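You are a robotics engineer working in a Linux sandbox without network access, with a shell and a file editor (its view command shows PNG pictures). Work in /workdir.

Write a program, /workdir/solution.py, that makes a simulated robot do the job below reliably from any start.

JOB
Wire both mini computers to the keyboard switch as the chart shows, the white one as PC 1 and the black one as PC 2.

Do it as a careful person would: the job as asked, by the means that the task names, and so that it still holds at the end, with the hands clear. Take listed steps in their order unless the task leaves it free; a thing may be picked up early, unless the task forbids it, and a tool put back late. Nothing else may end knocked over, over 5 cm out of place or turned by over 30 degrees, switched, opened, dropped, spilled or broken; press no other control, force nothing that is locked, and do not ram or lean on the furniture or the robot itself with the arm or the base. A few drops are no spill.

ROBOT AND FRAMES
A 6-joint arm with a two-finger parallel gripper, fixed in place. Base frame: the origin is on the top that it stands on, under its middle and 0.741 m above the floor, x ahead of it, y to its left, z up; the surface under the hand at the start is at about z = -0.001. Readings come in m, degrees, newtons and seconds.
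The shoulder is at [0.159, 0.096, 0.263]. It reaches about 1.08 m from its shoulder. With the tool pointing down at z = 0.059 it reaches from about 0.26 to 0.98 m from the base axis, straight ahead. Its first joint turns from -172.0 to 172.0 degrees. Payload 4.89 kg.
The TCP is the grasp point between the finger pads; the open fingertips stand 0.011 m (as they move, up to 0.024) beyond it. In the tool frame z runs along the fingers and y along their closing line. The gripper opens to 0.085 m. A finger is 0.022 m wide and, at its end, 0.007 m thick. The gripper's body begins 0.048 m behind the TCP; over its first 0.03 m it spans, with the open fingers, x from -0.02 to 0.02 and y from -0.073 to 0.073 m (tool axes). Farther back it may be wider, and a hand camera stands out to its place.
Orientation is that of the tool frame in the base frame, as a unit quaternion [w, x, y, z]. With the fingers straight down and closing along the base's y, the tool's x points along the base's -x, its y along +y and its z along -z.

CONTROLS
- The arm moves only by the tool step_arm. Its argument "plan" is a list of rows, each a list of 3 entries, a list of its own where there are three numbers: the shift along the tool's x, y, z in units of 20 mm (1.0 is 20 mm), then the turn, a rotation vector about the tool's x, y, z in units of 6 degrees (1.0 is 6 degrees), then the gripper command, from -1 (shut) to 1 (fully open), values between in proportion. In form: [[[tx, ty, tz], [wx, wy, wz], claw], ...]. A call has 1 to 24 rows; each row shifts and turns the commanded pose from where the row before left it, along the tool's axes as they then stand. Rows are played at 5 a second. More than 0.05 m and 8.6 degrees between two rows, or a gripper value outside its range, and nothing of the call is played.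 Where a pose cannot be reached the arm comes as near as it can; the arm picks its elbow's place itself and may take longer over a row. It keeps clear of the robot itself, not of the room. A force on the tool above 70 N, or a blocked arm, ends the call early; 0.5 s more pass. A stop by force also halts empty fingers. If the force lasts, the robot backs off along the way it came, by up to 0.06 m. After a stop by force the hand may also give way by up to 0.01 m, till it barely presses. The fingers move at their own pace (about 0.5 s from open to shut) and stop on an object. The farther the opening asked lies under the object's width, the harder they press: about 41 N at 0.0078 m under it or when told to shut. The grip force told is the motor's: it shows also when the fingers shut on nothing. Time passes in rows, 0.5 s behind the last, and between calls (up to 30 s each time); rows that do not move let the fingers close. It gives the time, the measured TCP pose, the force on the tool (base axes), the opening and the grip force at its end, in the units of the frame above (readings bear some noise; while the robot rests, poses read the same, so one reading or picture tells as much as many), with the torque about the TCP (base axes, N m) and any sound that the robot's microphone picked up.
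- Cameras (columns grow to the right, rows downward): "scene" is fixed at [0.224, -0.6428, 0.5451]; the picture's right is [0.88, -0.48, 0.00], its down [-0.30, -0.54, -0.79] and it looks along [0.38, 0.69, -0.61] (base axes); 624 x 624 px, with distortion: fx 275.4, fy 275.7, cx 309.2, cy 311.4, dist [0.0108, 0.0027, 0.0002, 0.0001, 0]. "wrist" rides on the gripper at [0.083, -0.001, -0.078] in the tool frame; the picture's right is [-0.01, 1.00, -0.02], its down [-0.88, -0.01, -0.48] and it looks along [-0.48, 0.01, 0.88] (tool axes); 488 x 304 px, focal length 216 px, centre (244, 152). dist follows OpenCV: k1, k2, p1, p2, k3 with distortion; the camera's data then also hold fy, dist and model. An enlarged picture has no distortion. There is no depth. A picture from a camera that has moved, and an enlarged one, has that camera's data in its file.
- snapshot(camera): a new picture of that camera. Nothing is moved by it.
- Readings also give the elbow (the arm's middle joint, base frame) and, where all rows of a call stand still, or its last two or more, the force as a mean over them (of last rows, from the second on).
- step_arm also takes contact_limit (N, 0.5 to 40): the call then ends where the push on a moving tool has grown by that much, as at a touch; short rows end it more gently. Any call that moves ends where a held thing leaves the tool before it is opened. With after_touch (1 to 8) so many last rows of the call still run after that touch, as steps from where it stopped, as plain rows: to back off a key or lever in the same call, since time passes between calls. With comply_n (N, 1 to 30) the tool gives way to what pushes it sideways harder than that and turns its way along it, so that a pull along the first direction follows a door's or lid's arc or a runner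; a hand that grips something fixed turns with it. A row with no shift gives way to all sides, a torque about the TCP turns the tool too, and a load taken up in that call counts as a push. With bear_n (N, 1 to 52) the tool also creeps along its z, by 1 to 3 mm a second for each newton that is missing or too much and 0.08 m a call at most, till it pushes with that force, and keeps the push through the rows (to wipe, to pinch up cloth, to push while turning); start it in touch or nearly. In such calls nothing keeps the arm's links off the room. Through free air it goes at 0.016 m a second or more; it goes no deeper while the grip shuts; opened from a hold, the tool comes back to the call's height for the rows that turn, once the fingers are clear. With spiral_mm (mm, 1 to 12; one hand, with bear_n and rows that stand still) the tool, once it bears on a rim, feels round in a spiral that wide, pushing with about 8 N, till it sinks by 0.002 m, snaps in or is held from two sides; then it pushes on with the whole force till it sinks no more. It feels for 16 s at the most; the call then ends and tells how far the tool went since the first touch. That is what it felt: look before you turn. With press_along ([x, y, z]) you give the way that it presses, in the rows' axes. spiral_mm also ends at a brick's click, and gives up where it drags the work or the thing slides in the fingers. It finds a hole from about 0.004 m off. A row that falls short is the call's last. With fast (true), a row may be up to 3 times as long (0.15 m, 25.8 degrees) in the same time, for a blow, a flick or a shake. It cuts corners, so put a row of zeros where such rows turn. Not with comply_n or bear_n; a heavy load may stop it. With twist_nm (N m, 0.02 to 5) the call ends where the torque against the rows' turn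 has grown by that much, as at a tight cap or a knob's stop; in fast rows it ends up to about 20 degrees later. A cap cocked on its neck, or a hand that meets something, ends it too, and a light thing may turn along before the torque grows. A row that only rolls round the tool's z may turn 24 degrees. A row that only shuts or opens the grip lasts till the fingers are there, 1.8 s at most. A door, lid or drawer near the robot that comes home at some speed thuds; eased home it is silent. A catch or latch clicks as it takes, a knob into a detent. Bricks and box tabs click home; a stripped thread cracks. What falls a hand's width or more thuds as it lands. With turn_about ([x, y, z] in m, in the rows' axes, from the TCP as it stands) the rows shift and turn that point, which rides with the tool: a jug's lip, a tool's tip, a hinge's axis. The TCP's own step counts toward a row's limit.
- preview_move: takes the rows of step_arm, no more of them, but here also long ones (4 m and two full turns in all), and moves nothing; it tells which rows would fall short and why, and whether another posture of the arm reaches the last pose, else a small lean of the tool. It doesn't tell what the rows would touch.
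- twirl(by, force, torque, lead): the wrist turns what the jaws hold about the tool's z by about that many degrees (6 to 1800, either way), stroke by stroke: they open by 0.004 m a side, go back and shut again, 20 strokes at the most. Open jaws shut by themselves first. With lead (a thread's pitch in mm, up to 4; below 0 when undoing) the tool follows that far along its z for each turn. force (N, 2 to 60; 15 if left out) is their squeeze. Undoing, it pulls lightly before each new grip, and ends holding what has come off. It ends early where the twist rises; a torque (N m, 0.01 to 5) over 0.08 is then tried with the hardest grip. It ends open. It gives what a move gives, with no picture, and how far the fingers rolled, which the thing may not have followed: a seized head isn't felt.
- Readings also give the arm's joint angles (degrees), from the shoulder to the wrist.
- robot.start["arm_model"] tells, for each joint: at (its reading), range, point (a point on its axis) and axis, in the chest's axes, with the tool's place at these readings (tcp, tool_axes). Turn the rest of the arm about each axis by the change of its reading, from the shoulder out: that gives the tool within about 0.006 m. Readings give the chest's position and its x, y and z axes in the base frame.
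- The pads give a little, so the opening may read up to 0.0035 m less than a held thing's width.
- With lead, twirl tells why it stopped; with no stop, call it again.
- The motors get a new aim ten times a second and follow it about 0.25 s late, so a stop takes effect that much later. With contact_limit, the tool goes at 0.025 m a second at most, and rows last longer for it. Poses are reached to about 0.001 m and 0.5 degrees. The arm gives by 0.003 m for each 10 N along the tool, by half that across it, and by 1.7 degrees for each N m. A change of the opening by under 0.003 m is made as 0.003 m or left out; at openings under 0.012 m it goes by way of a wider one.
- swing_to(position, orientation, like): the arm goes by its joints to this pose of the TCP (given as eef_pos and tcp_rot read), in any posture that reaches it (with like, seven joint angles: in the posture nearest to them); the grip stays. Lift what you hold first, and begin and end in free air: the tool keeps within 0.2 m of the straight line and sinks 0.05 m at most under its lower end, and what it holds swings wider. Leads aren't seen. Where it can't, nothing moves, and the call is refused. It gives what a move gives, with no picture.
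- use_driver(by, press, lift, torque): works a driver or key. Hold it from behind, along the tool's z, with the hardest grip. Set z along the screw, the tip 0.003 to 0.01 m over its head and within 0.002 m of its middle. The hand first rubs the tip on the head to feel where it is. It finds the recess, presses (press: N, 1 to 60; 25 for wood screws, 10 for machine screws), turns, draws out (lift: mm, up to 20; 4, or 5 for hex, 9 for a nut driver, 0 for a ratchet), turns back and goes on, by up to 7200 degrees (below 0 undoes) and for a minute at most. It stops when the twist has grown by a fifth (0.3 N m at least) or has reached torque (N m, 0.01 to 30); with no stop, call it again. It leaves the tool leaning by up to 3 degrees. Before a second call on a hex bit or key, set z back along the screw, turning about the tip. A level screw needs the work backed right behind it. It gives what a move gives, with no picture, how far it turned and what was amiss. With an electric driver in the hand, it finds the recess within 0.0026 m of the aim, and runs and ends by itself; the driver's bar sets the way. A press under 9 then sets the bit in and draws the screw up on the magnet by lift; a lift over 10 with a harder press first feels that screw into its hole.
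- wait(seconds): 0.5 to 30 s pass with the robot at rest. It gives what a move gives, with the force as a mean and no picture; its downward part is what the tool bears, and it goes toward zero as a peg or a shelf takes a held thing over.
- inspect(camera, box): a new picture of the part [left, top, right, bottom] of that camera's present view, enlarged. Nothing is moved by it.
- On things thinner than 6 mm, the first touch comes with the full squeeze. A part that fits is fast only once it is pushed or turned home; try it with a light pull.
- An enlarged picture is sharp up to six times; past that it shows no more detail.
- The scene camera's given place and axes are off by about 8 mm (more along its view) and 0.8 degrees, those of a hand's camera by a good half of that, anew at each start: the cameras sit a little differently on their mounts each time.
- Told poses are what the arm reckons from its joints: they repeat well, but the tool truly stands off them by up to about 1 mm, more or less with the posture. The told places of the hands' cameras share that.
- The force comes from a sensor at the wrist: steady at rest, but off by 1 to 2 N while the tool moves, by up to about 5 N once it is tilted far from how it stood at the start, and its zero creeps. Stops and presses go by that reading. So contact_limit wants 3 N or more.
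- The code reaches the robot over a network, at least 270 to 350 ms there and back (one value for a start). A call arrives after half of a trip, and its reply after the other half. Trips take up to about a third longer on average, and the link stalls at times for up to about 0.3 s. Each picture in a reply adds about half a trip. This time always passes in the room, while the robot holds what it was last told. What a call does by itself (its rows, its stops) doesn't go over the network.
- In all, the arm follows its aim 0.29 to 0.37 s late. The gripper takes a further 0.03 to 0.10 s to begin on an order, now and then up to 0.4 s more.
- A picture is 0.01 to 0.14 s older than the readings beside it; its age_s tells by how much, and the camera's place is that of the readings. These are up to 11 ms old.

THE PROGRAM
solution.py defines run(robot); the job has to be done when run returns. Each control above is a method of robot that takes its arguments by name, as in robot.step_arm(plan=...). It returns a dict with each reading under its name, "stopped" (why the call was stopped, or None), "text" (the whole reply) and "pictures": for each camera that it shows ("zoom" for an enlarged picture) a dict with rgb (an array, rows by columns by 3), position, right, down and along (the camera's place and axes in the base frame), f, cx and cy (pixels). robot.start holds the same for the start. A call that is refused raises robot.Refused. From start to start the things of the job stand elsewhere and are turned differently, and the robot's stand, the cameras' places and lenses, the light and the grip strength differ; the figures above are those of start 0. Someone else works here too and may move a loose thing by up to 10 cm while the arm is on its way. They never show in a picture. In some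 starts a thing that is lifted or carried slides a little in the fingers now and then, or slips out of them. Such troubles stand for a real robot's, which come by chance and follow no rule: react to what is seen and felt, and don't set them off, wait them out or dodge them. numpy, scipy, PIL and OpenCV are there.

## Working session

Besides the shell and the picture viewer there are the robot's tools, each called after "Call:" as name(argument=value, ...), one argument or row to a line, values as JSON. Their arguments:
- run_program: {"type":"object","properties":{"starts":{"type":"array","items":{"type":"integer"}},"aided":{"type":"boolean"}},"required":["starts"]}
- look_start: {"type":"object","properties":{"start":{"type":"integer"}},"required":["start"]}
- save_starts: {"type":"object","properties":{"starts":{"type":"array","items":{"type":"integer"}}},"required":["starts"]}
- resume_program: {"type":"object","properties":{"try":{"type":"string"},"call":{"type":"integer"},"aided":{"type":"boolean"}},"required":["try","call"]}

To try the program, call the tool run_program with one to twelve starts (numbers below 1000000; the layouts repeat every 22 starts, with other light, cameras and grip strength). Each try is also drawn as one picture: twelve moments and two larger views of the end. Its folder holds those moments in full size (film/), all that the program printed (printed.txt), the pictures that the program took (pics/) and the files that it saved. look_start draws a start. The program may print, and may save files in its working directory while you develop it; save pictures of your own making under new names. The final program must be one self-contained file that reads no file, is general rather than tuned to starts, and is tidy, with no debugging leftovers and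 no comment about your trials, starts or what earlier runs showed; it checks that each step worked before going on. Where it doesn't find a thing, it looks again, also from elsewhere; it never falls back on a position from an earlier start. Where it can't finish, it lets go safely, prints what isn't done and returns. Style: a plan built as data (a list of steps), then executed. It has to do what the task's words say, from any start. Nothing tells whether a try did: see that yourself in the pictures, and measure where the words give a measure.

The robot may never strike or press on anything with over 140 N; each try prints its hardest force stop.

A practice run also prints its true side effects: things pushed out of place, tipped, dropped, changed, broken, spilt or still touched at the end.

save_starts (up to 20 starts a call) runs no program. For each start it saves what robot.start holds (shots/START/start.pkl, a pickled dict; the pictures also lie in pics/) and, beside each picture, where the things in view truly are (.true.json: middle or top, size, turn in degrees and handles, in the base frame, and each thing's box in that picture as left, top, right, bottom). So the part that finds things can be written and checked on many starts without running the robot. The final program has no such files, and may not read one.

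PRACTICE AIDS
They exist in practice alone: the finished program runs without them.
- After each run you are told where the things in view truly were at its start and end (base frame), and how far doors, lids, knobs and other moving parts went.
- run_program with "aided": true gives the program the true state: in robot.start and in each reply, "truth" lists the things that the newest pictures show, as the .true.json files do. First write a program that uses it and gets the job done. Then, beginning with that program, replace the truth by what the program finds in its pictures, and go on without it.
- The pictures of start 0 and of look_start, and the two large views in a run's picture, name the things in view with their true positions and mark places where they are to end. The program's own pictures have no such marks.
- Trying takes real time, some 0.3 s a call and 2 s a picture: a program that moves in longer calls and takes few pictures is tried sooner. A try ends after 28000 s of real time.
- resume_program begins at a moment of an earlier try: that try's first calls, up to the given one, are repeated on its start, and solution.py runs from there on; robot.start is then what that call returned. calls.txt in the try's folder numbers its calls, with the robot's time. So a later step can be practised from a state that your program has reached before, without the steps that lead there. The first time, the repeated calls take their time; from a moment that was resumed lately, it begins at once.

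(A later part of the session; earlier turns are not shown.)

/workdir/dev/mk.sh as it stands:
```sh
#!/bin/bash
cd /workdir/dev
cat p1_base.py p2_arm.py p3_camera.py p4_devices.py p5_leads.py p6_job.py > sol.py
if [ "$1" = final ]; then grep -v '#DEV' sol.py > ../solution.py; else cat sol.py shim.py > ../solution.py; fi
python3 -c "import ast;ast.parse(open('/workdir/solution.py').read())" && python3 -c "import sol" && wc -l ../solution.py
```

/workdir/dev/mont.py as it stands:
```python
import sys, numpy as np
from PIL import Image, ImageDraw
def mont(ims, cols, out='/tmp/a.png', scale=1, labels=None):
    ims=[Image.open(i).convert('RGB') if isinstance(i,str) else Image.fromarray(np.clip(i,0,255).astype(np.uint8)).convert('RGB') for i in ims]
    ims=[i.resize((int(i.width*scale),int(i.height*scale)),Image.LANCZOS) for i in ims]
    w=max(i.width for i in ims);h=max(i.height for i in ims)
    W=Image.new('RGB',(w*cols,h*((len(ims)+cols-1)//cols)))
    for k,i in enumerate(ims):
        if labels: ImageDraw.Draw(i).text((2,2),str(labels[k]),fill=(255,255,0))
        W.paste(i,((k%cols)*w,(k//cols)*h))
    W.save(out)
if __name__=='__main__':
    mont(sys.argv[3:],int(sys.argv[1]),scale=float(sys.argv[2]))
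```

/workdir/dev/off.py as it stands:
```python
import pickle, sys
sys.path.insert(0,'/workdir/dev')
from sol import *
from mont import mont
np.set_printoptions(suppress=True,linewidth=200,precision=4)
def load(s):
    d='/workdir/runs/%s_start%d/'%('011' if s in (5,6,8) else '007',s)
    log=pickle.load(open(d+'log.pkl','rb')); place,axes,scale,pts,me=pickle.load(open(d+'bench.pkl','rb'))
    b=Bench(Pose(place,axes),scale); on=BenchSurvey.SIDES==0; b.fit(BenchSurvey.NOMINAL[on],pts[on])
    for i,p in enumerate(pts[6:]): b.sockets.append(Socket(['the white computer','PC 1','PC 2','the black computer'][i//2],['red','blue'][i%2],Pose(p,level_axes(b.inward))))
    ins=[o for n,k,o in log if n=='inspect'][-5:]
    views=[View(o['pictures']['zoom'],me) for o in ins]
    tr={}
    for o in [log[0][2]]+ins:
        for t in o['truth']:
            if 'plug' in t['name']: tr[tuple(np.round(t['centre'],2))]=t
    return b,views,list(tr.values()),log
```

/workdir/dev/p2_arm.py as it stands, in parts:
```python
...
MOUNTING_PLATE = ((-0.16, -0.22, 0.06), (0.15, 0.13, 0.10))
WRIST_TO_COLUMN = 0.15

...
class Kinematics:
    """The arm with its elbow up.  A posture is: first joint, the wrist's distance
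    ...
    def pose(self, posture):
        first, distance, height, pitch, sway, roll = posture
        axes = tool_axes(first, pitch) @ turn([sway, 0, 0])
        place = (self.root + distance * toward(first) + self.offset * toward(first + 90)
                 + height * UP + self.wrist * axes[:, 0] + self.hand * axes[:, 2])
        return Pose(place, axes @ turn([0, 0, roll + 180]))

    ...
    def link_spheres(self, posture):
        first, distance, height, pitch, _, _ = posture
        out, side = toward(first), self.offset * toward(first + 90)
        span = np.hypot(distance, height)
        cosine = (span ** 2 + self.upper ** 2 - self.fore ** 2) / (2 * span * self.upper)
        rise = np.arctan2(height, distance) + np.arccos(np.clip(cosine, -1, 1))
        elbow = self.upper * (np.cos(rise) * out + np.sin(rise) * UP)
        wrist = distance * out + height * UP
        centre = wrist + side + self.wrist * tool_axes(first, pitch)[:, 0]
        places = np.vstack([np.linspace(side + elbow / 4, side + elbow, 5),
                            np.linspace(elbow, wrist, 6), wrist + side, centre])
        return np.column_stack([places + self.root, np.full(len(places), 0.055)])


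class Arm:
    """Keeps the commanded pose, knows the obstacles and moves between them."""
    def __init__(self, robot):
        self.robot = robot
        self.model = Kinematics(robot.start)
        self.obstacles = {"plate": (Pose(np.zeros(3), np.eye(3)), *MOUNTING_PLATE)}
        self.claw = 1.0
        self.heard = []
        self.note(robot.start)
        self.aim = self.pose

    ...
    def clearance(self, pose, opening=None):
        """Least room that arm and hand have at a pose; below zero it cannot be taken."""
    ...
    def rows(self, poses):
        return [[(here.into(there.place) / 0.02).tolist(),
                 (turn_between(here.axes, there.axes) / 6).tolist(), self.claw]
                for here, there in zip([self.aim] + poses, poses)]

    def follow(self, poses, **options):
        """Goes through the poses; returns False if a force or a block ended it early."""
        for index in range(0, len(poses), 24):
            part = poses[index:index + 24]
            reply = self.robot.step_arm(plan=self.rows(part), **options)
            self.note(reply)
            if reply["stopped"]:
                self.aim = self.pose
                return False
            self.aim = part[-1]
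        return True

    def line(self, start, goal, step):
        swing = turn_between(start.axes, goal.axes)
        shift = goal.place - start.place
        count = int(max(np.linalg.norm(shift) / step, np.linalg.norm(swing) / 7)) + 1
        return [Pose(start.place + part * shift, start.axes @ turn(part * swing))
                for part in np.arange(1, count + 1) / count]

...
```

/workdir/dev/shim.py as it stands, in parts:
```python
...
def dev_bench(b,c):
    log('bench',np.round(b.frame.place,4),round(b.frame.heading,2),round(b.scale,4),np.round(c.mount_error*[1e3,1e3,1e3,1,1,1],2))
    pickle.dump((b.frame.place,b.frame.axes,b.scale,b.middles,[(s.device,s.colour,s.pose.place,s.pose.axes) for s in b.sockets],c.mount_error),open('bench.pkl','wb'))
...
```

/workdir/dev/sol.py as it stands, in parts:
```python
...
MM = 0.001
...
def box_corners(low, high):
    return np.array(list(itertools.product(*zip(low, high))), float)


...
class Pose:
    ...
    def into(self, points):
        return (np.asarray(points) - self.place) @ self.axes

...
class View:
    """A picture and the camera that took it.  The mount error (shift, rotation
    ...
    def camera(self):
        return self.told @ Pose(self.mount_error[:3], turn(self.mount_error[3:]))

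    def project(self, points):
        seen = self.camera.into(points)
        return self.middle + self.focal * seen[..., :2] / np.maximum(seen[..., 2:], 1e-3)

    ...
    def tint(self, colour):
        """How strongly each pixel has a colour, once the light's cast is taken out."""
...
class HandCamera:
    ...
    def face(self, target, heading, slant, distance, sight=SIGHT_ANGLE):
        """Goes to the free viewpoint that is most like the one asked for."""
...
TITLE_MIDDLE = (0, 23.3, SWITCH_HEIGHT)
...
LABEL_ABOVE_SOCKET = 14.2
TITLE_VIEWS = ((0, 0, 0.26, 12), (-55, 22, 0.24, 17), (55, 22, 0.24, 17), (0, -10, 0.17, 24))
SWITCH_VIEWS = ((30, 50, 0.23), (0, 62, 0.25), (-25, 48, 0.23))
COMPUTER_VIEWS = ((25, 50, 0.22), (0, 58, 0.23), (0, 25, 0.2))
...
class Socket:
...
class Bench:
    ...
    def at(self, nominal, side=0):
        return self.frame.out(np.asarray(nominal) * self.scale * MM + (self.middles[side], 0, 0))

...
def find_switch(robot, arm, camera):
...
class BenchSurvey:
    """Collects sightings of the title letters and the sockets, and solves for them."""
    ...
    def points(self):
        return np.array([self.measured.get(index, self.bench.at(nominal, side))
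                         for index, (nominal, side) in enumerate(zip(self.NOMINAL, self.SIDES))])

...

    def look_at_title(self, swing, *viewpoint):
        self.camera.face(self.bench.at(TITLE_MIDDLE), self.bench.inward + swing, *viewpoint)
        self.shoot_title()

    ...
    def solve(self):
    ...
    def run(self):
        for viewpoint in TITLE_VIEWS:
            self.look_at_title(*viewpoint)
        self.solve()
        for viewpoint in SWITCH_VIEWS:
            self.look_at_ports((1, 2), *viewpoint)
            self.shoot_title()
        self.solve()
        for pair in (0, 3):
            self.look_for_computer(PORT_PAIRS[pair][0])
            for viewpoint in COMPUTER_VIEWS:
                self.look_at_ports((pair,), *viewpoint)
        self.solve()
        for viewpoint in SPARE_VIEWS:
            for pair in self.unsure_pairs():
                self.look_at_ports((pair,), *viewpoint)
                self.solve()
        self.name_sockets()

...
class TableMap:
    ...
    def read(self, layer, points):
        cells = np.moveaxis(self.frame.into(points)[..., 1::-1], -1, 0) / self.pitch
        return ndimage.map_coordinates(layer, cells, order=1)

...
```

Call:
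run_program(
  starts=[1,8],
  aided=true,
)

```text
start 1: the program ran to its end; ended at 1002 s after 544 calls; force stops 1, the hardest at 70 N; side effects: ks video lead two is still touched; picture: runs/012_start1/film.png
truly, at the start (base frame, m): red video lead middle [0.456, 0.037, 0.001]; red video plug middle [0.334, 0.058, 0.004], turned 63.0 degrees; red video plug middle [0.366, 0.122, 0.005], turned 64.0 degrees; blue usb lead middle [0.426, 0.105, 0.002]; blue usb plug middle [0.346, 0.205, 0.003], turned 31.0 degrees; blue usb plug middle [0.391, 0.209, 0.003], turned 27.0 degrees; red video lead middle [0.636, 0.207, 0.001]; red video plug middle [0.564, 0.28, 0.004], turned 19.0 degrees; red video plug middle [0.571, 0.318, 0.004], turned 60.0 degrees; blue usb lead middle [0.721, 0.332, 0.001]; blue usb plug middle [0.624, 0.446, 0.003], turned 32.0 degrees; blue usb plug middle [0.749, 0.436, 0.003], turned 25.0 degrees; wiring chart middle [0.255, 0.463, 0.131], turned 49.0 degrees
truly, at the end (base frame, m): red video lead middle [0.295, 0.003, 0.003]; red video plug middle [0.263, 0.122, 0.004], turned -16.0 degrees; red video plug middle [0.381, 0.109, 0.004], turned -11.0 degrees; blue usb lead middle [0.329, 0.025, 0.009]; blue usb plug middle [0.275, 0.137, 0.035], turned 43.0 degrees; blue usb plug middle [0.409, 0.123, 0.005], turned -32.0 degrees; red video lead middle [0.689, 0.246, 0.002]; red video plug middle [0.554, 0.276, 0.004], turned 47.0 degrees; red video plug middle [0.642, 0.328, 0.008], turned 101.0 degrees; blue usb lead middle [0.663, 0.244, 0.004]; blue usb plug middle [0.486, 0.161, 0.003], turned 113.0 degrees; blue usb plug middle [0.714, 0.417, 0.003], turned 11.0 degrees; wiring chart middle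 [0.255, 0.463, 0.131], turned 49.0 degrees
the USB socket of the white computer: the plug slid in the fingers
the USB socket of the white computer: the arm did not get through
the USB socket of PC 2: the plug slid in the fingers
the USB socket of PC 2: the plug slid in the fingers
the USB socket of PC 2: the plug slid in the fingers
the USB socket of PC 2: the plug slid in the fingers
the USB socket of PC 1: the plug slid in the fingers
the USB socket of PC 1: the plug slid in the fingers
the USB socket of PC 1: the plug slid in the fingers
the USB socket of PC 1: the plug slid in the fingers
the video socket of PC 1: the plug slid in the fingers
the video socket of PC 1: the plug cannot be freed
the video socket of PC 1: the plug cannot be freed
the video socket of PC 1: something lay under a finger
the video socket of the black computer: something lay under a finger
the video socket of the black computer: something lay under a finger
Traceback (most recent call last):
  File "solution.py", line 1498, in run
    try: _run(SPY)
         ~~~~^^^^^
  File "solution.py", line 1450, in run
    execute([step for step in plan if step.socket not in wiring.home], wiring)
    ~~~~~~~^^^^^^^^^^^^^^^^^^^^^^^^^^^^^^^^^^^^^^^^^^^^^^^^^^^^^^^^^^^^^^^^^^^
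  File "solution.py", line 1433, in execute
    getattr(wiring, step.action)(step.socket)
    ~~~~~~~~~~~~~~~~~~~~~~~~~~~~^^^^^^^^^^^^^
  File "solution.py", line 1392, in connect
    self.plug_in(socket)
    ~~~~~~~~~~~~^^^^^^^^
  File "solution.py", line 1342, in plug_in
    plug = self.fetch(socket, leans)
  File "solution.py", line 1311, in fetch
    self.drag_clear(plug, leans)
    ~~~~~~~~~~~~~~~^^^^^^^^^^^^^
  File "solution.py", line 1289, in drag_clear
    return self.drag(start @ hold, end @ hold)
           ~~~~~~~~~^^^^^^^^^^^^^^^^^^^^^^^^^^
  File "solution.py", line 1300, in drag
    self.hand.release(0.018)
    ~~~~~~~~~~~~~~~~~^^^^^^^
  File "solution.py", line 1120, in release
    arm.grip(opening)
    ~~~~~~~~^^^^^^^^^
  File "solution.py", line 276, in grip
    self.follow([self.aim])
    ~~~~~~~~~~~^^^^^^^^^^^^
  File "solution.py", line 222, in follow
    reply = self.robot.step_arm(plan=self.rows(part), **options)
  File "solution.py", line 1464, in call
    if s.time>LIMIT: raise SystemError('dev time limit')
                     ^^^^^^^^^^^^^^^^^^^^^^^^^^^^^^^^^^^
SystemError: dev time limit
real 1050 cpu 55

start 8: the program ran to its end; ended at 3 s after 2 calls; force stops 0; side effects: none; picture: runs/012_start8/film.png
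truly, at the start (base frame, m): red video lead middle [0.409, 0.106, -0.003]; red video plug middle [0.277, 0.121, 0.0], turned 66.0 degrees; red video plug middle [0.336, 0.191, 0.0], turned 102.0 degrees; blue usb lead middle [0.377, 0.426, -0.003]; blue usb plug middle [0.331, 0.33, -0.001], turned 156.0 degrees; blue usb plug middle [0.263, 0.352, -0.001], turned 130.0 degrees; red video lead middle [0.384, 0.532, -0.003]; red video plug middle [0.28, 0.476, 0.0], turned 102.0 degrees; red video plug middle [0.256, 0.536, 0.0], turned 102.0 degrees; blue usb lead middle [0.47, 0.672, -0.003]; blue usb plug middle [0.354, 0.623, -0.001], turned 82.0 degrees; blue usb plug middle [0.354, 0.683, -0.001], turned 109.0 degrees; wiring chart middle [-0.006, 0.534, 0.126], turned 88.0 degrees
truly, at the end (base frame, m): red video lead middle [0.409, 0.106, -0.003]; red video plug middle [0.277, 0.121, 0.0], turned 66.0 degrees; red video plug middle [0.336, 0.191, 0.0], turned 102.0 degrees; blue usb lead middle [0.377, 0.426, -0.003]; blue usb plug middle [0.331, 0.33, -0.001], turned 156.0 degrees; blue usb plug middle [0.263, 0.352, -0.001], turned 130.0 degrees; red video lead middle [0.384, 0.532, -0.003]; red video plug middle [0.28, 0.476, 0.0], turned 102.0 degrees; red video plug middle [0.256, 0.536, 0.0], turned 102.0 degrees; blue usb lead middle [0.47, 0.672, -0.003]; blue usb plug middle [0.354, 0.623, -0.001], turned 82.0 degrees; blue usb plug middle [0.354, 0.683, -0.001], turned 109.0 degrees; wiring chart middle [-0.006, 0.534, 0.126], turned 88.0 degrees
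Traceback (most recent call last):
  File "solution.py", line 1498, in run
    try: _run(SPY)
         ~~~~^^^^^
  File "solution.py", line 1444, in run
    bench = find_switch(robot, arm, camera)
  File "solution.py", line 635, in find_switch
    arm.travel(Pose(0.5 * toward(bearing - 8) + 0.38 * UP, tool_axes(bearing + swing, 10)))
    ~~~~~~~~~~^^^^^^^^^^^^^^^^^^^^^^^^^^^^^^^^^^^^^^^^^^^^^^^^^^^^^^^^^^^^^^^^^^^^^^^^^^^^^
  File "solution.py", line 269, in travel
    raise Failed("the arm did not get through")
<run_path>.Failed: the arm did not get through
real 2 cpu 0
```

```bash
cd /workdir; cat runs/012_start8/out.txt; head -90 runs/012_start1/out.txt | cut -c1-170
```

```text
[54 75] bench [ 0.4164  0.2973 -0.0013] 45.15 0.924 [ 2.07 -3.2   2.35 -0.11  0.08 -0.44]
[59 83] survey 1.32(4/61) 1.31(3/56) 1.27(3/45) 1.27(3/45)
[64 89] survey 1.34(4/69) 1.32(2/84) 1.30(4/73) 1.28(2/66)
[64 89] == connect the USB socket of the white computer
[69 96] survey 1.34(4/69) 1.32(2/84) 1.30(4/73) 1.30(3/66)
[72 103] close [-0.115 -0.016] -14 1.38 0.90 T[ 0.4  0.  -0.3] y0 t90
[72 103] opening 0.0277 lean 18 [18, 24, 28, 32, 36, 40, 45, 50]
[75 111] touch -0.5 F-0.1
[77 114] grip rise 0.3 F0.6 open 15.7 (15.7) 90N
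[78 114] hand [-1.17  0.31] 0.61 3d [-3.4 -0.2 -7.4] -0.5 T[-0.4 -0.2 -0.6] y0 t90
[82 120] hand [-1.13 -0.76] 0.64 3d [-3.1 -0.6 -6.6] -4.3 T[ 0.  -0.3 -0.8] y0 t90
[87 130] !! the plug slid in the fingers
[89 134] == connect the USB socket of the white computer
[94 141] survey 1.31(5/103) 1.30(4/69) 1.30(2/67) 1.30(2/86)
[97 148] close [-0.275 -0.071] 26 1.38 0.90 T[-0.6  0.6  2.7] y-0 t80
[97 148] opening 0.0277 lean 18 [18, 24, 28, 32, 36, 40, 45, 50]
[100 156] touch -0.2 F-1.1
[101 158] stopped: stopped in row 1: the force on the tool passed its limit at 70 N (the readings are from af [-1.0, -0.8, -0.7]
[102 159] grip rise 0.3 F-0.7 open 15.7 (15.7) 90N
[103 159] hand [-0.94 -0.46] 0.73 3d [ 0.9 -0.5  3. ] 55.2 T[-0.3  0.1  2.4] y-0 t80
[107 165] hand [ 0.14 -0.33] 0.75 3d [-2.  -0.2 -7. ] 5.9 T[ 0.6 -0.1  1.7] y0 t80
[115 181] push 8.7/1,-0,4 7.1/2,-0,5 6.3/5,-1,1 5.9/11,2,-1 5.8/17,3,1 []
[115 181]   centred [-0.   0.2  0.4] [-5.8 -0.5  2.1]
[121 191] push 6.7/6,-1,-5 6.4/11,1,-2 6.3/17,2,-5 []
[121 191]   centred [-0.   0.1  0.9] [-6.3 -0.6  1.6]
[128 203] push 6.1/4,2,-1 5.5/8,3,-2 4.9/11,1,-3 5.0/17,2,-4 []
[128 203]   centred [ 0.   0.3 -1.8] [-5.  -0.3  1.2]
[136 218] push 5.0/6,1,1 4.8/12,1,0 4.6/16,2,-1 4.3/21,-0,-3 4.1/25,1,-3 []
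[136 218]   centred [-0.   2.  -0.2] [-4.1 -0.3  1.2]
[140 225] !! the arm did not get through
[142 228] == connect the USB socket of the white computer
[145 230] gap [-3.8 -0.   0. ] 0.91 T[-3.8  0.5  1.1] y-0 t86
[157 252] push 7.6/0,0,-0 5.4/-0,0,-0 3.5/2,1,-1 3.2/6,1,-1 3.2/10,2,-1 3.0/15,1,-1 -0.2/12,0,-2 ['snap']
[164 262] gap [-0.4 -0.2  0. ] 0.91 T[-0.9  0.5  1.1] y-0 t87
[164 262] == connect the USB socket of PC 2
[169 269] survey S(4/69) 1.30(4/97) 1.29(2/67) 1.29(2/86)
[172 276] close [ 0.253 -0.042] -13 1.37 0.90 T[-0.3  0.8 -0.3] y0 t90
[172 276] opening 0.0277 lean 12 [12, 18, 24, 28, 32, 36, 40, 45, 50]
[175 284] touch -0.1 F0.6
[177 287] grip rise 0.4 F1.7 open 15.7 (15.7) 90N
[178 287] hand [-2.19 -0.5 ] 0.64 3d [-1.8 -0.5 -1. ] -14.2 T[ 0.2 -0.1 -0.7] y-0 t90
[182 294] hand [-2.21 -0.82] 0.50 3d [-5.5 -0.7 -7.5] -4.4 T[-0.2 -0.4 -0.5] y-0 t90
[187 304] !! the plug slid in the fingers
[189 309] == connect the USB socket of PC 2
[194 315] survey S(4/33) 1.33(2/29) 1.31(4/59) 1.29(2/75)
[197 322] close [ 0.044 -0.08 ] 20 1.34 0.90 T[ 0.4 -0.3  0.7] y0 t88
[197 322] opening 0.0277 lean 12 [12, 18, 24, 28, 32, 36, 40, 45, 50]
[200 331] touch -0.3 F1.0
[202 334] grip rise 0.5 F1.7 open 15.7 (15.7) 90N
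[203 334] hand [-1.26 -0.39] 0.52 3d [-4.5 -0.3 -7.8] -1.4 T[0.4 0.4 0.2] y-0 t88
[207 339] hand [-1.47 -0.31] 0.50 3d [-4.9 -0.2 -8. ] 0.5 T[ 0.6  0.1 -0.1] y-0 t88
[212 350] !! the plug slid in the fingers
[214 354] == connect the USB socket of PC 2
[219 360] survey S(3/22) 1.31(2/67) 1.30(4/49) 1.28(1/17)
[222 367] close [-0.017 -0.078] 34 1.38 0.90 T[-0.3  0.1 -0.3] y0 t90
[222 367] opening 0.0277 lean 12 [12, 18, 24, 28, 32, 36, 40, 45, 50]
[225 376] touch -0.4 F0.4
[227 378] grip rise 0.4 F2.2 open 15.7 (15.7) 90N
[228 378] hand [-2.09 -0.68] 0.55 3d [-5.  -0.5 -7.3] -6.2 T[-0.3  0.1 -0.7] y1 t90
[232 384] hand [-2.2  -0.75] 0.53 3d [-5.6 -0.5 -8.4] -3.8 T[-0.3 -0.7 -0.4] y0 t90
[237 395] !! the plug slid in the fingers
[239 399] == connect the USB socket of PC 2
[244 405] survey S(4/32) 1.33(2/69) 1.33(2/29) 1.30(4/58)
[247 412] close [ 0.043 -0.08 ] 8 1.39 0.90 T[ 0.4  0.3 -0.3] y-0 t90
[247 412] opening 0.0277 lean 12 [12, 18, 24, 28, 32, 36, 40, 45, 50]
[250 421] touch -0.3 F0.9
[252 423] grip rise 0.2 F2.1 open 15.7 (15.7) 90N
[253 423] hand [-1.96 -0.45] 0.51 3d [-5.1 -0.3 -7.9] -4.5 T[ 0.1 -0.5 -0.5] y0 t90
[257 429] hand [-1.79  0.38] 0.50 3d [-5.3 -0.3 -8.5] -3.0 T[ 0.3 -0.2  0. ] y-0 t90
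[262 440] !! the plug slid in the fingers
[264 444] == connect the USB socket of PC 1
[269 450] survey S(3/22) 1.32(2/17) 1.31(2/65) 1.29(4/49)
[272 457] close [-0.08  -0.046] -26 1.37 0.90 T[ 0.2  0.9 -0.3] y-0 t90
[272 457] opening 0.0277 lean 12 [12, 18, 24, 28, 32, 36, 40, 45, 50]
[275 466] touch -0.2 F0.1
[277 469] grip rise 0.3 F1.9 open 15.7 (15.7) 89N
[278 469] hand [-1.8  -0.66] 0.63 3d [-2.  -0.6 -2.1] -12.2 T[-0.2  0.4 -0.6] y0 t90
[282 475] hand [-1.39 -0.86] 0.60 3d [-2.6 -0.7 -4. ] -10.7 T[ 0.1 -0.5 -0.3] y0 t89
[287 485] !! the plug slid in the fingers
[289 490] == connect the USB socket of PC 1
[294 496] survey S(4/5) 1.34(3/2) 1.33(2/2) 1.33(2/5)
[297 503] close [ 0.045 -0.076] -40 1.39 0.90 T[-0.4  0.5  0.7] y-1 t86
[297 503] opening 0.0277 lean 12 [12, 18, 24, 28, 32, 36, 40, 45, 50]
[300 512] touch -0.0 F0.8
[302 514] grip rise 0.5 F1.8 open 15.7 (15.7) 90N
[303 514] hand [-2.03 -0.65] 0.65 3d [-4.5 -0.5 -5.7] -0.9 T[-0.5  0.1  0.2] y-1 t86
[307 521] hand [-2.27 -0.81] 0.63 3d [-4.9 -0.6 -6.2] -1.0 T[-0.5  0.5  0.7] y0 t86
[312 531] !! the plug slid in the fingers
[314 535] == connect the USB socket of PC 1
[319 542] survey S(4/17) 1.33(2/13) 1.33(3/46) 1.33(2/59)
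```

```bash
cd /workdir/dev; cat >> off.py <<'E'
def loadrun(name):
    d='/workdir/runs/%s/'%name
    log=pickle.load(open(d+'log.pkl','rb')); place,axes,scale,mid,socks,me=pickle.load(open(d+'bench.pkl','rb'))
    b=Bench(Pose(place,axes),scale,mid,[Socket(a,c,Pose(p,x)) for a,c,p,x in socks])
    return b,log,lambda i:View(log[i][2]['pictures']['zoom'],me)
def pose_at(log,i):
    while 'eef_pos' not in log[i][2]: i-=1
    o=log[i][2]; w,x,y,z=o['tcp_rot']; return Pose(np.array(o['eef_pos']),Rotation.from_quat([x,y,z,w]).as_matrix())
def show(log,*idx):
    for i in idx:
        n,k,o=log[i]; print(i,n,len(k.get('plan',[])),{a:b for a,b in k.items() if a!='plan'},[o.get(a) for a in ('stopped','time','eef_pos','force','opening','gripper_force','heard')])
E
python3 - <<'E'
from off import *
b,log,V=loadrun('012_start1')
show(log,75,76,77,100,101,102,137,138,139,140,141)
ims=[]
for i in (78,82,178,182,97):
    v=V(i); ims+=[v.rgb*1.8,np.dstack([v.tint('blue')*500]*3)]
ims+=[V(93).rgb*1.5,V(94).rgb*1.5]
mont(ims,4,scale=0.8)
l=pickle.load(open('../runs/012_start8/log.pkl','rb')); show(l,0,1,2); print(l[2][2]['text'][:600], l[0][2]['joint angles'])
E
```

```text
75 step_arm 20 {'contact_limit': 4} ["stopped in row 14: the force on the tool changed by as much as was asked; the commanded pose now lies on the row's line, as far along as the tool got", 110.7, [0.3488, 0.1991, 0.0244], [-0.1, -0.5, -0.1], 0.0275, 0.0, None]
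76 step_arm 1 {} [None, 112.1, [0.3488, 0.1989, 0.0252], [-0.7, -1.2, 3.0], 0.0157, 89.1, None]
77 wait 0 {'seconds': 0.5} [None, 113.5, [0.3488, 0.1989, 0.0252], [0.0, -1.2, 0.6], 0.0157, 90.0, None]
100 step_arm 20 {'contact_limit': 4} ["stopped in row 15: the force on the tool changed by as much as was asked; the commanded pose now lies on the row's line, as far along as the tool got", 156.3, [0.2782, 0.0503, 0.0247], [-0.6, -0.6, -1.1], 0.028, 0.0, None]
101 step_arm 1 {} ['stopped in row 1: the force on the tool passed its limit at 70 N (the readings are from after the stop); the commanded pose is now the measured one', 157.9, [0.2779, 0.0504, 0.0254], [-1.0, -0.8, -0.7], 0.0157, 89.9, None]
102 wait 0 {'seconds': 0.5} [None, 159.3, [0.2781, 0.0502, 0.0252], [-0.5, -0.2, -0.7], 0.0157, 90.5, None]
137 step_arm 2 {} [None, 219.2, [0.2805, 0.1313, 0.0589], [28.0, -16.4, 8.4], 0.016, 89.7, None]
138 step_arm 1 {} [None, 221.4, [0.2806, 0.1313, 0.0588], [-0.2, -0.6, -0.8], 0.0253, 0.0, None]
139 step_arm 4 {} [None, 223.2, [0.2744, 0.1316, 0.0821], [6.8, -6.5, -7.9], 0.0253, 0.3, None]
140 step_arm 2 {} [None, 224.6, [0.3153, 0.1015, 0.1121], [-0.5, -0.4, -0.9], 0.0253, 0.1, None]
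141 step_arm 1 {} [None, 226.1, [0.3153, 0.1014, 0.112], [-0.5, -0.4, -0.9], 0.0333, 0.5, None]
0 start 0 {} [None, 0.0, [-0.0264, 0.4732, 0.3739], [0.0, 0.0, 0.0], 0.0852, 0.0, None]
1 step_arm 1 {} [None, 0.9, [-0.0264, 0.4735, 0.38], [-0.2, -0.1, -0.5], 0.0852, 0.1, None]
2 step_arm 15 {} [None, 3.1, [0.1319, 0.396, 0.38], [-0.2, 0.0, -0.1], 0.0852, 0.2, None]
time: 3.1
eef_pos: [0.1319, 0.396, 0.38]
tcp_rot: [-0.028, 0.157, 0.987, 0.013]
force: [-0.2, 0.0, -0.1]
moment: [-0.01, -0.01, -0.01]
opening: 0.0852
gripper_force: 0.2
joint angles: [58.0, -15.7, 0.0, 113.2, 97.6, 86.5, 76.1]
elbow: [-0.007, -0.0941, 0.672]
out of reach, approached as far as the arm can: row 6 (row 6: the arm would meet the robot's body; short by 0.028 m and 3.0 degrees)
joints allow a turn about the tool's z of: [90.0, -250.0]
chest position: [-0.0001, 0.0002, 0.263]
chest axes: [[1.0, -0.0001, 0.0], [0.0001, 1.0, 0.0], [0.0, 0.0, 1.0]] [84.2, -3.1, 0.0, 103.6, 100.5, 90.0, 84.3]
```

View /tmp/a.png

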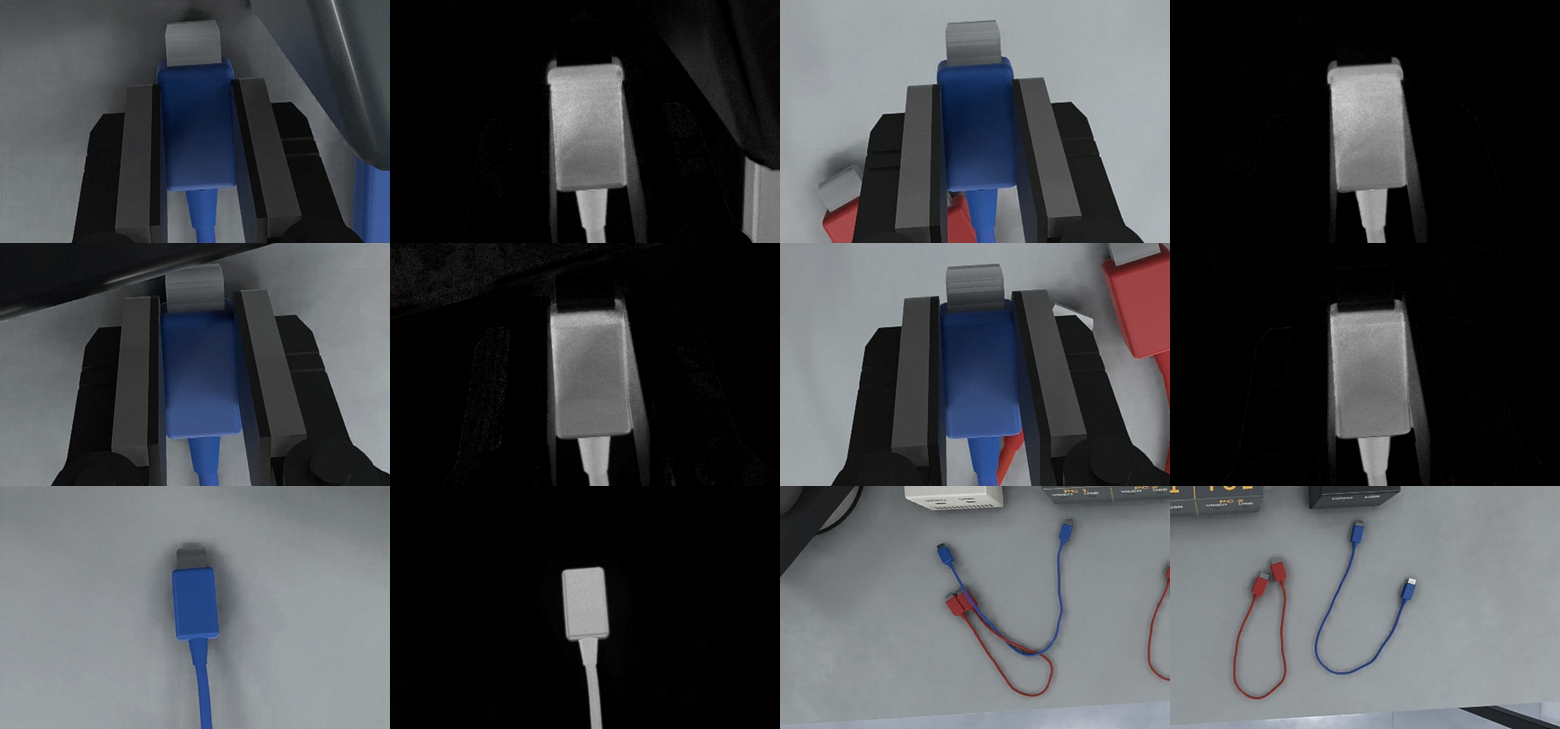

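```bash
cd /workdir/dev; python3 - <<'E'
from off import *
b,log,V=loadrun('012_start1')
for i,(n,k,o) in enumerate(log):
    t=o.get('text','')
    if 'reach' in t: print(i,[l for l in t.split('\n') if 'reach' in l], o['joint angles'],o['elbow'])
for i in (136,137,138,139,140): print(i,np.round([r[0]+r[1] for r in log[i][1]['plan']],2).tolist()[:2],log[i][2]['joint angles'],log[i][2]['eef_pos'],log[i][2]['force'])
b0=load(1)[0]
print(np.array([b0.frame.into(s.pose.place)-b0.frame.into(t.pose.place) for s,t in zip(b.sockets,b0.sockets)]).T*1000)
l0=load(1)[3]
for l in (log,l0): print([o['eef_pos'] for n,k,o in l[:30] if n=='wait'])
E
```

```text
84 ["out of reach, approached as far as the arm can: row 11 (row 11: the arm would meet the robot's body; short by 0.004 m and 0.0 degrees)"] [-30.4, 11.3, 0.0, 159.3, 153.1, 85.9, 14.0] [0.1349, -0.036, 0.6801]
136 [[0.05, 0.0, 0.02, 0.0, 0.0, 0.0], [0.05, 0.0, 0.02, 0.0, 0.0, 0.0]] [-12.4, 3.8, 0.0, 158.0, 147.1, 80.1, 31.2] [0.2806, 0.1312, 0.0587] [27.8, -17.3, 9.4]
137 [[0.0, 0.0, 0.0, 0.0, 0.0, 0.0], [0.0, 0.0, 0.0, 0.0, 0.0, 0.0]] [-12.4, 3.8, 0.0, 157.9, 147.1, 80.1, 31.3] [0.2805, 0.1313, 0.0589] [28.0, -16.4, 8.4]
138 [[0.0, 0.0, 0.0, 0.0, 0.0, 0.0]] [-12.3, 4.0, 0.0, 157.7, 146.7, 80.2, 31.5] [0.2806, 0.1313, 0.0588] [-0.2, -0.6, -0.8]
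139 [[0.06, 0.0, -0.37, 0.0, 0.0, 0.0], [0.06, 0.0, -0.37, 0.0, 0.0, 0.0]] [-12.5, -4.3, 0.0, 157.0, 137.2, 80.3, 31.1] [0.2744, 0.1316, 0.0821] [6.8, -6.5, -7.9]
140 [[-1.01, 0.18, -1.12, 0.06, 0.62, 0.0], [-0.93, 0.17, -1.18, 0.06, 0.62, 0.0]] [-19.0, -1.8, 0.0, 146.0, 119.7, 79.2, 23.1] [0.3153, 0.1015, 0.1121] [-0.5, -0.4, -0.9]
[[ 0.3576 -0.1143  0.6724  0.3309 -0.1681 -0.5422  0.2011 -0.2873]
 [-0.3401 -0.3398  0.01   -0.0152 -0.0598 -0.0576 -0.2824 -0.2505]
 [ 0.1486  0.1684 -0.3003 -0.2404 -0.1746 -0.1466  0.0817  0.09  ]]
[[0.447, 0.2676, 0.2461], [0.387, 0.2067, 0.1913], [0.5007, 0.3298, 0.1909], [0.4251, 0.2914, 0.1518], [0.5485, 0.269, 0.0904], [0.534, 0.1908, 0.071], [0.468, 0.1751, 0.0953]]
[[0.4471, 0.2675, 0.2466], [0.3869, 0.207, 0.1917], [0.5004, 0.3298, 0.1911], [0.4245, 0.2915, 0.1523], [0.5488, 0.2701, 0.0915], [0.5349, 0.1911, 0.0723], [0.4694, 0.1754, 0.0966]]
```

View /workdir/runs/012_start8/film.png

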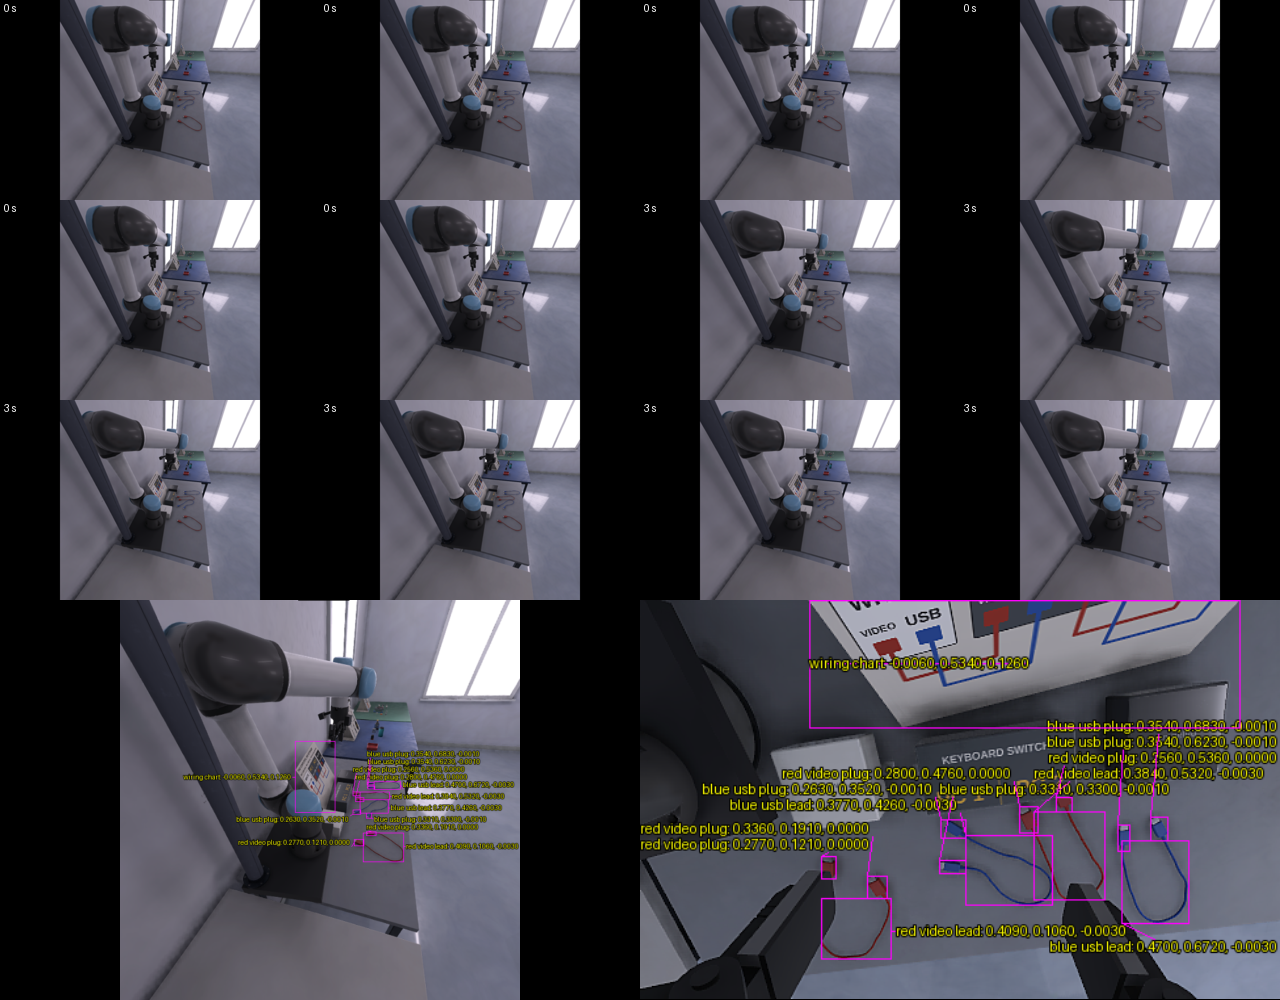

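```bash
cd /workdir/dev; python3 - <<'E'
from off import *
ims=[]
for s in (8,3,7,9,1,5):
    st=pickle.load(open('../shots/%d/start.pkl'%s,'rb')); v=View(st['pictures']['scene']); im=np.ascontiguousarray(np.clip(v.rgb*1.5,0,255).astype(np.uint8))
    for p in box_corners((-0.16,-0.22,0.1),(0.15,0.13,0.1)): cv2.circle(im,tuple(int(x) for x in v.project(p)),3,(255,255,0))
    for z in np.arange(0.1,1,0.1): cv2.circle(im,tuple(int(x) for x in v.project(np.array([-0.1,-0.17,z]))),3,(0,255,0))
    ims.append(im); print(s,v.camera.place, Kinematics(st).root)
mont(ims,3,scale=0.75)
E
```

```text
8 [ 0.2189 -0.4921  0.7004] [0.0599 0.     0.263 ]
3 [0.3939 0.5005 0.5361] [0.0601 0.     0.2629]
7 [0.3989 0.4976 0.6984] [0.058  0.     0.2632]
9 [0.2228 0.4986 0.6944] [ 0.059  -0.0001  0.2631]
1 [ 0.2222 -0.4907  0.5468] [ 0.0598 -0.0003  0.2631]
5 [ 0.4014 -0.492   0.702 ] [0.0601 0.     0.2632]
```

View /tmp/a.png

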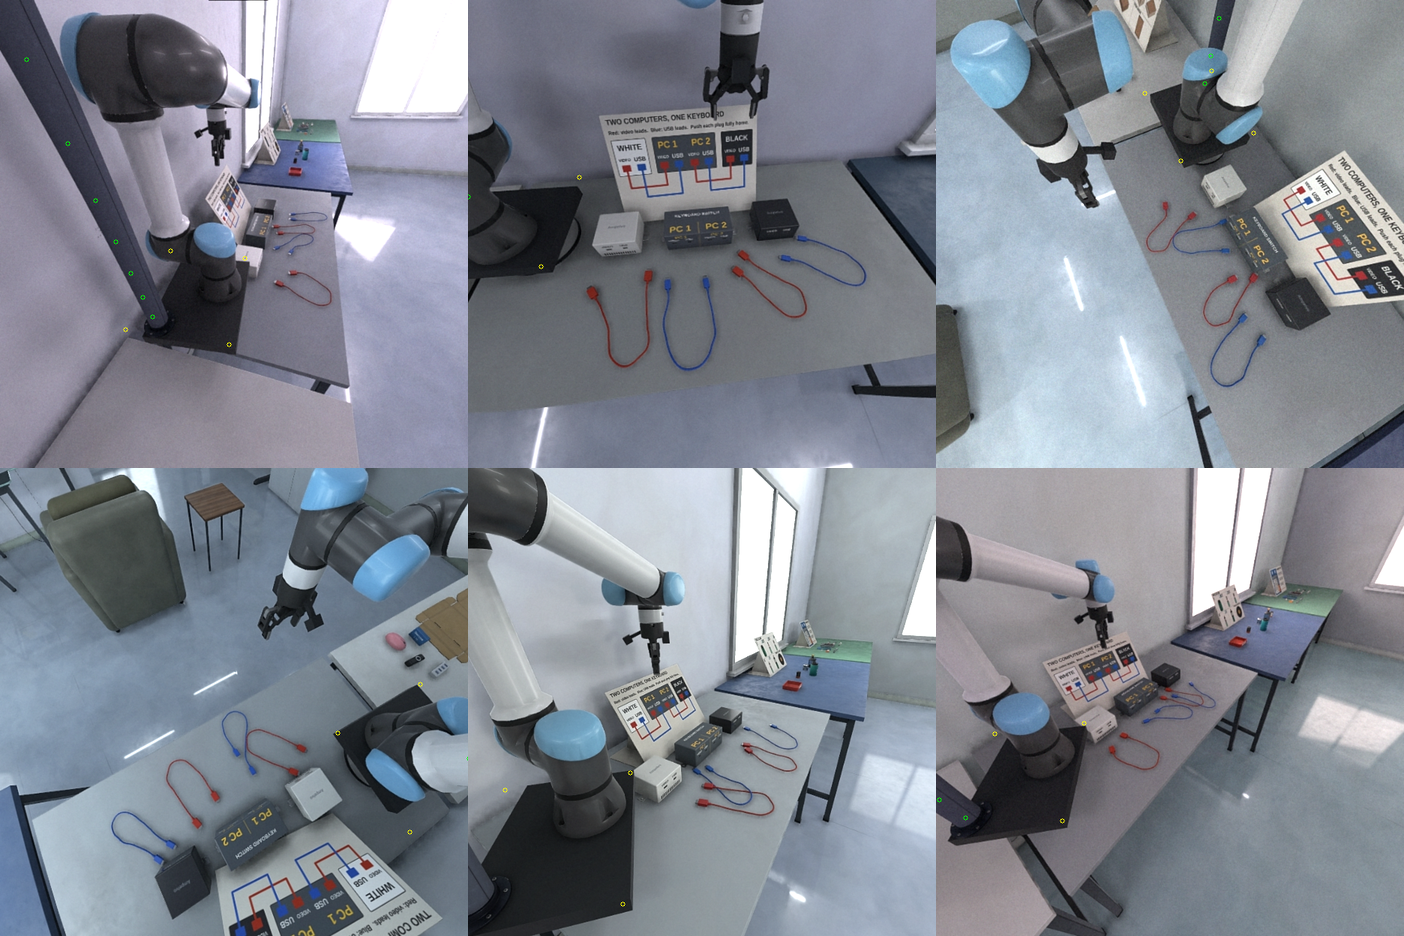

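```bash
cd /workdir/dev; python3 - <<'E'
s=open('p4_devices.py').read()
s=s.replace('''TITLE_VIEWS = ((0, 0, 0.26, 12), (-55, 22, 0.24, 17), (55, 22, 0.24, 17), (0, -10, 0.17, 24))
''','''TITLE_VIEWS = ((0, 0, 0, 0.26, 12), (0, -55, 22, 0.24, 17), (0, 55, 22, 0.24, 17),
               (0, 0, -10, 0.17, 24))
BASELINE_VIEWS = ((-130, 0, 8, 0.2, 22), (130, 0, 8, 0.2, 22))
''')
s=s.replace('''    def look_at_title(self, swing, *viewpoint):
        self.camera.face(self.bench.at(TITLE_MIDDLE), self.bench.inward + swing, *viewpoint)
''','''    def look_at_title(self, aside, swing, *viewpoint):
        self.camera.face(self.bench.at(np.add(TITLE_MIDDLE, (aside, 0, 0))),
                         self.bench.inward + swing, *viewpoint)
''')
s=s.replace('''        self.solve()
        for viewpoint in SWITCH_VIEWS:
''','''        self.solve()
        for viewpoint in BASELINE_VIEWS:
            self.look_at_title(*viewpoint)
        for viewpoint in SWITCH_VIEWS:
''')
open('p4_devices.py','w').write(s)
s=open('p2_arm.py').read()
s=s.replace('''WRIST_TO_COLUMN''','''MAST = ((-0.11, -0.19, 0.1), (-0.05, -0.13, 2))
WRIST_TO_COLUMN''',1)
s=s.replace('''        self.obstacles = {"plate": (Pose(np.zeros(3), np.eye(3)), *MOUNTING_PLATE)}
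''','''        base = Pose(np.zeros(3), np.eye(3))
        self.obstacles = {"plate": (base, *MOUNTING_PLATE), "mast": (base, *MAST)}
''')
s=s.replace('''np.linspace(elbow, wrist, 6), wrist + side, centre])''','''np.linspace(elbow, wrist, 6), elbow + side / 2, wrist + side, centre])''')
s=s.replace('''            if reply["stopped"]:
                self.aim = self.pose
                return False
''','''            if reply["stopped"]:
                self.aim = self.pose if "measured" in reply["stopped"] else self.nearest_on(part)
                return False
''')
s=s.replace('''    def line(self, start, goal, step):''','''    def nearest_on(self, poses):
        """The pose on the way through the poses that is nearest to where the tool stands."""
        way = [pose for ends in zip([self.aim] + poses, poses) for pose in self.line(*ends, 0.1 * MM)]
        return min(way, key=lambda pose: np.linalg.norm(pose.place - self.pose.place))

    def line(self, start, goal, step):''')
open('p2_arm.py','w').write(s)
E
./mk.sh; cat > e9.py <<'E'
def run(robot):
    arm=Arm(robot); camera=HandCamera(robot,arm)
    if robot.start['joint angles'][0]>80:
      for first in range(10,125,15):
        line=''
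        for height,pitch in ((0.3,0),(0.45,10)):
            lo,hi=0.12,0.55
            for _ in range(7):
                d=(lo+hi)/2; P=arm.model.pose([first,d,height,pitch,0,60]); t=robot.preview_move(plan=arm.rows([arm.model.pose([84,0.6,height,pitch,0,60]),arm.model.pose([first,0.6,height,pitch,0,60]),P]))['text']
                if 'every' in t: hi=d
                else: lo=d
            line+=' %.3f:%.0f'%(hi,arm.clearance(arm.model.pose([first,hi,height,pitch,0,60]))*1000)
        log(first,line)
    bench=find_switch(robot,arm,camera)
    sv=BenchSurvey(arm,camera,bench); sv.run(); dev_bench(bench,camera)
    for k in range(3):
        log(round(bench.scale,4),np.round(camera.mount_error*[1e3,1e3,1e3,1,1,1],2),'\n',np.round((bench.frame.into(sv.points())-sv.NOMINAL*bench.scale*MM).T[:,6:]*1000,2))
        if k==1: del sv.title_views[4:6]
        sv.solve()
E
cat sol.py e9.py shim.py > ../solution.py
```

```text
1512 ../solution.py
```

Call:
run_program(
  starts=[1,8],
  aided=true,
)

```text
start 1: the program ran to its end; ended at 84 s after 60 calls; force stops 0; side effects: none; picture: runs/013_start1/film.png
truly, at the start (base frame, m): red video lead middle [0.456, 0.037, 0.001]; red video plug middle [0.334, 0.058, 0.004], turned 63.0 degrees; red video plug middle [0.366, 0.122, 0.005], turned 64.0 degrees; blue usb lead middle [0.426, 0.105, 0.002]; blue usb plug middle [0.346, 0.205, 0.003], turned 31.0 degrees; blue usb plug middle [0.391, 0.209, 0.003], turned 27.0 degrees; red video lead middle [0.636, 0.207, 0.001]; red video plug middle [0.564, 0.28, 0.004], turned 19.0 degrees; red video plug middle [0.571, 0.318, 0.004], turned 60.0 degrees; blue usb lead middle [0.721, 0.332, 0.001]; blue usb plug middle [0.624, 0.446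, 0.003], turned 32.0 degrees; blue usb plug middle [0.749, 0.436, 0.003], turned 25.0 degrees; wiring chart middle [0.255, 0.463, 0.131], turned 49.0 degrees
truly, at the end (base frame, m): red video lead middle [0.456, 0.037, 0.001]; red video plug middle [0.334, 0.058, 0.004], turned 63.0 degrees; red video plug middle [0.366, 0.122, 0.005], turned 64.0 degrees; blue usb lead middle [0.426, 0.105, 0.002]; blue usb plug middle [0.346, 0.205, 0.003], turned 31.0 degrees; blue usb plug middle [0.391, 0.209, 0.003], turned 27.0 degrees; red video lead middle [0.636, 0.207, 0.001]; red video plug middle [0.564, 0.28, 0.004], turned 19.0 degrees; red video plug middle [0.571, 0.318, 0.004], turned 60.0 degrees; blue usb lead middle [0.721, 0.332, 0.001]; blue usb plug middle [0.624, 0.446, 0.003], turned 32.0 degrees; blue usb plug middle [0.749, 0.436, 0.003], turned 25.0 degrees; wiring chart middle [0.255, 0.463, 0.131], turned 49.0 degrees
real 60 cpu 11

start 8: the program ran to its end; ended at 123 s after 174 calls; force stops 0; side effects: none; picture: runs/013_start8/film.png
truly, at the start (base frame, m): red video lead middle [0.409, 0.106, -0.003]; red video plug middle [0.277, 0.121, 0.0], turned 66.0 degrees; red video plug middle [0.336, 0.191, 0.0], turned 102.0 degrees; blue usb lead middle [0.377, 0.426, -0.003]; blue usb plug middle [0.331, 0.33, -0.001], turned 156.0 degrees; blue usb plug middle [0.263, 0.352, -0.001], turned 130.0 degrees; red video lead middle [0.384, 0.532, -0.003]; red video plug middle [0.28, 0.476, 0.0], turned 102.0 degrees; red video plug middle [0.256, 0.536, 0.0], turned 102.0 degrees; blue usb lead middle [0.47, 0.672, -0.003]; blue usb plug middle [0.354, 0.623, -0.001], turned 82.0 degrees; blue usb plug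 middle [0.354, 0.683, -0.001], turned 109.0 degrees; wiring chart middle [-0.006, 0.534, 0.126], turned 88.0 degrees
truly, at the end (base frame, m): red video lead middle [0.409, 0.106, -0.003]; red video plug middle [0.277, 0.121, 0.0], turned 66.0 degrees; red video plug middle [0.336, 0.191, 0.0], turned 102.0 degrees; blue usb lead middle [0.377, 0.426, -0.003]; blue usb plug middle [0.331, 0.33, -0.001], turned 156.0 degrees; blue usb plug middle [0.263, 0.352, -0.001], turned 130.0 degrees; red video lead middle [0.384, 0.532, -0.003]; red video plug middle [0.28, 0.476, 0.0], turned 102.0 degrees; red video plug middle [0.256, 0.536, 0.0], turned 102.0 degrees; blue usb lead middle [0.47, 0.672, -0.003]; blue usb plug middle [0.354, 0.623, -0.001], turned 82.0 degrees; blue usb plug middle [0.354, 0.683, -0.001], turned 109.0 degrees; wiring chart middle [-0.006, 0.534, 0.126], turned 88.0 degrees
real 90 cpu 13
```

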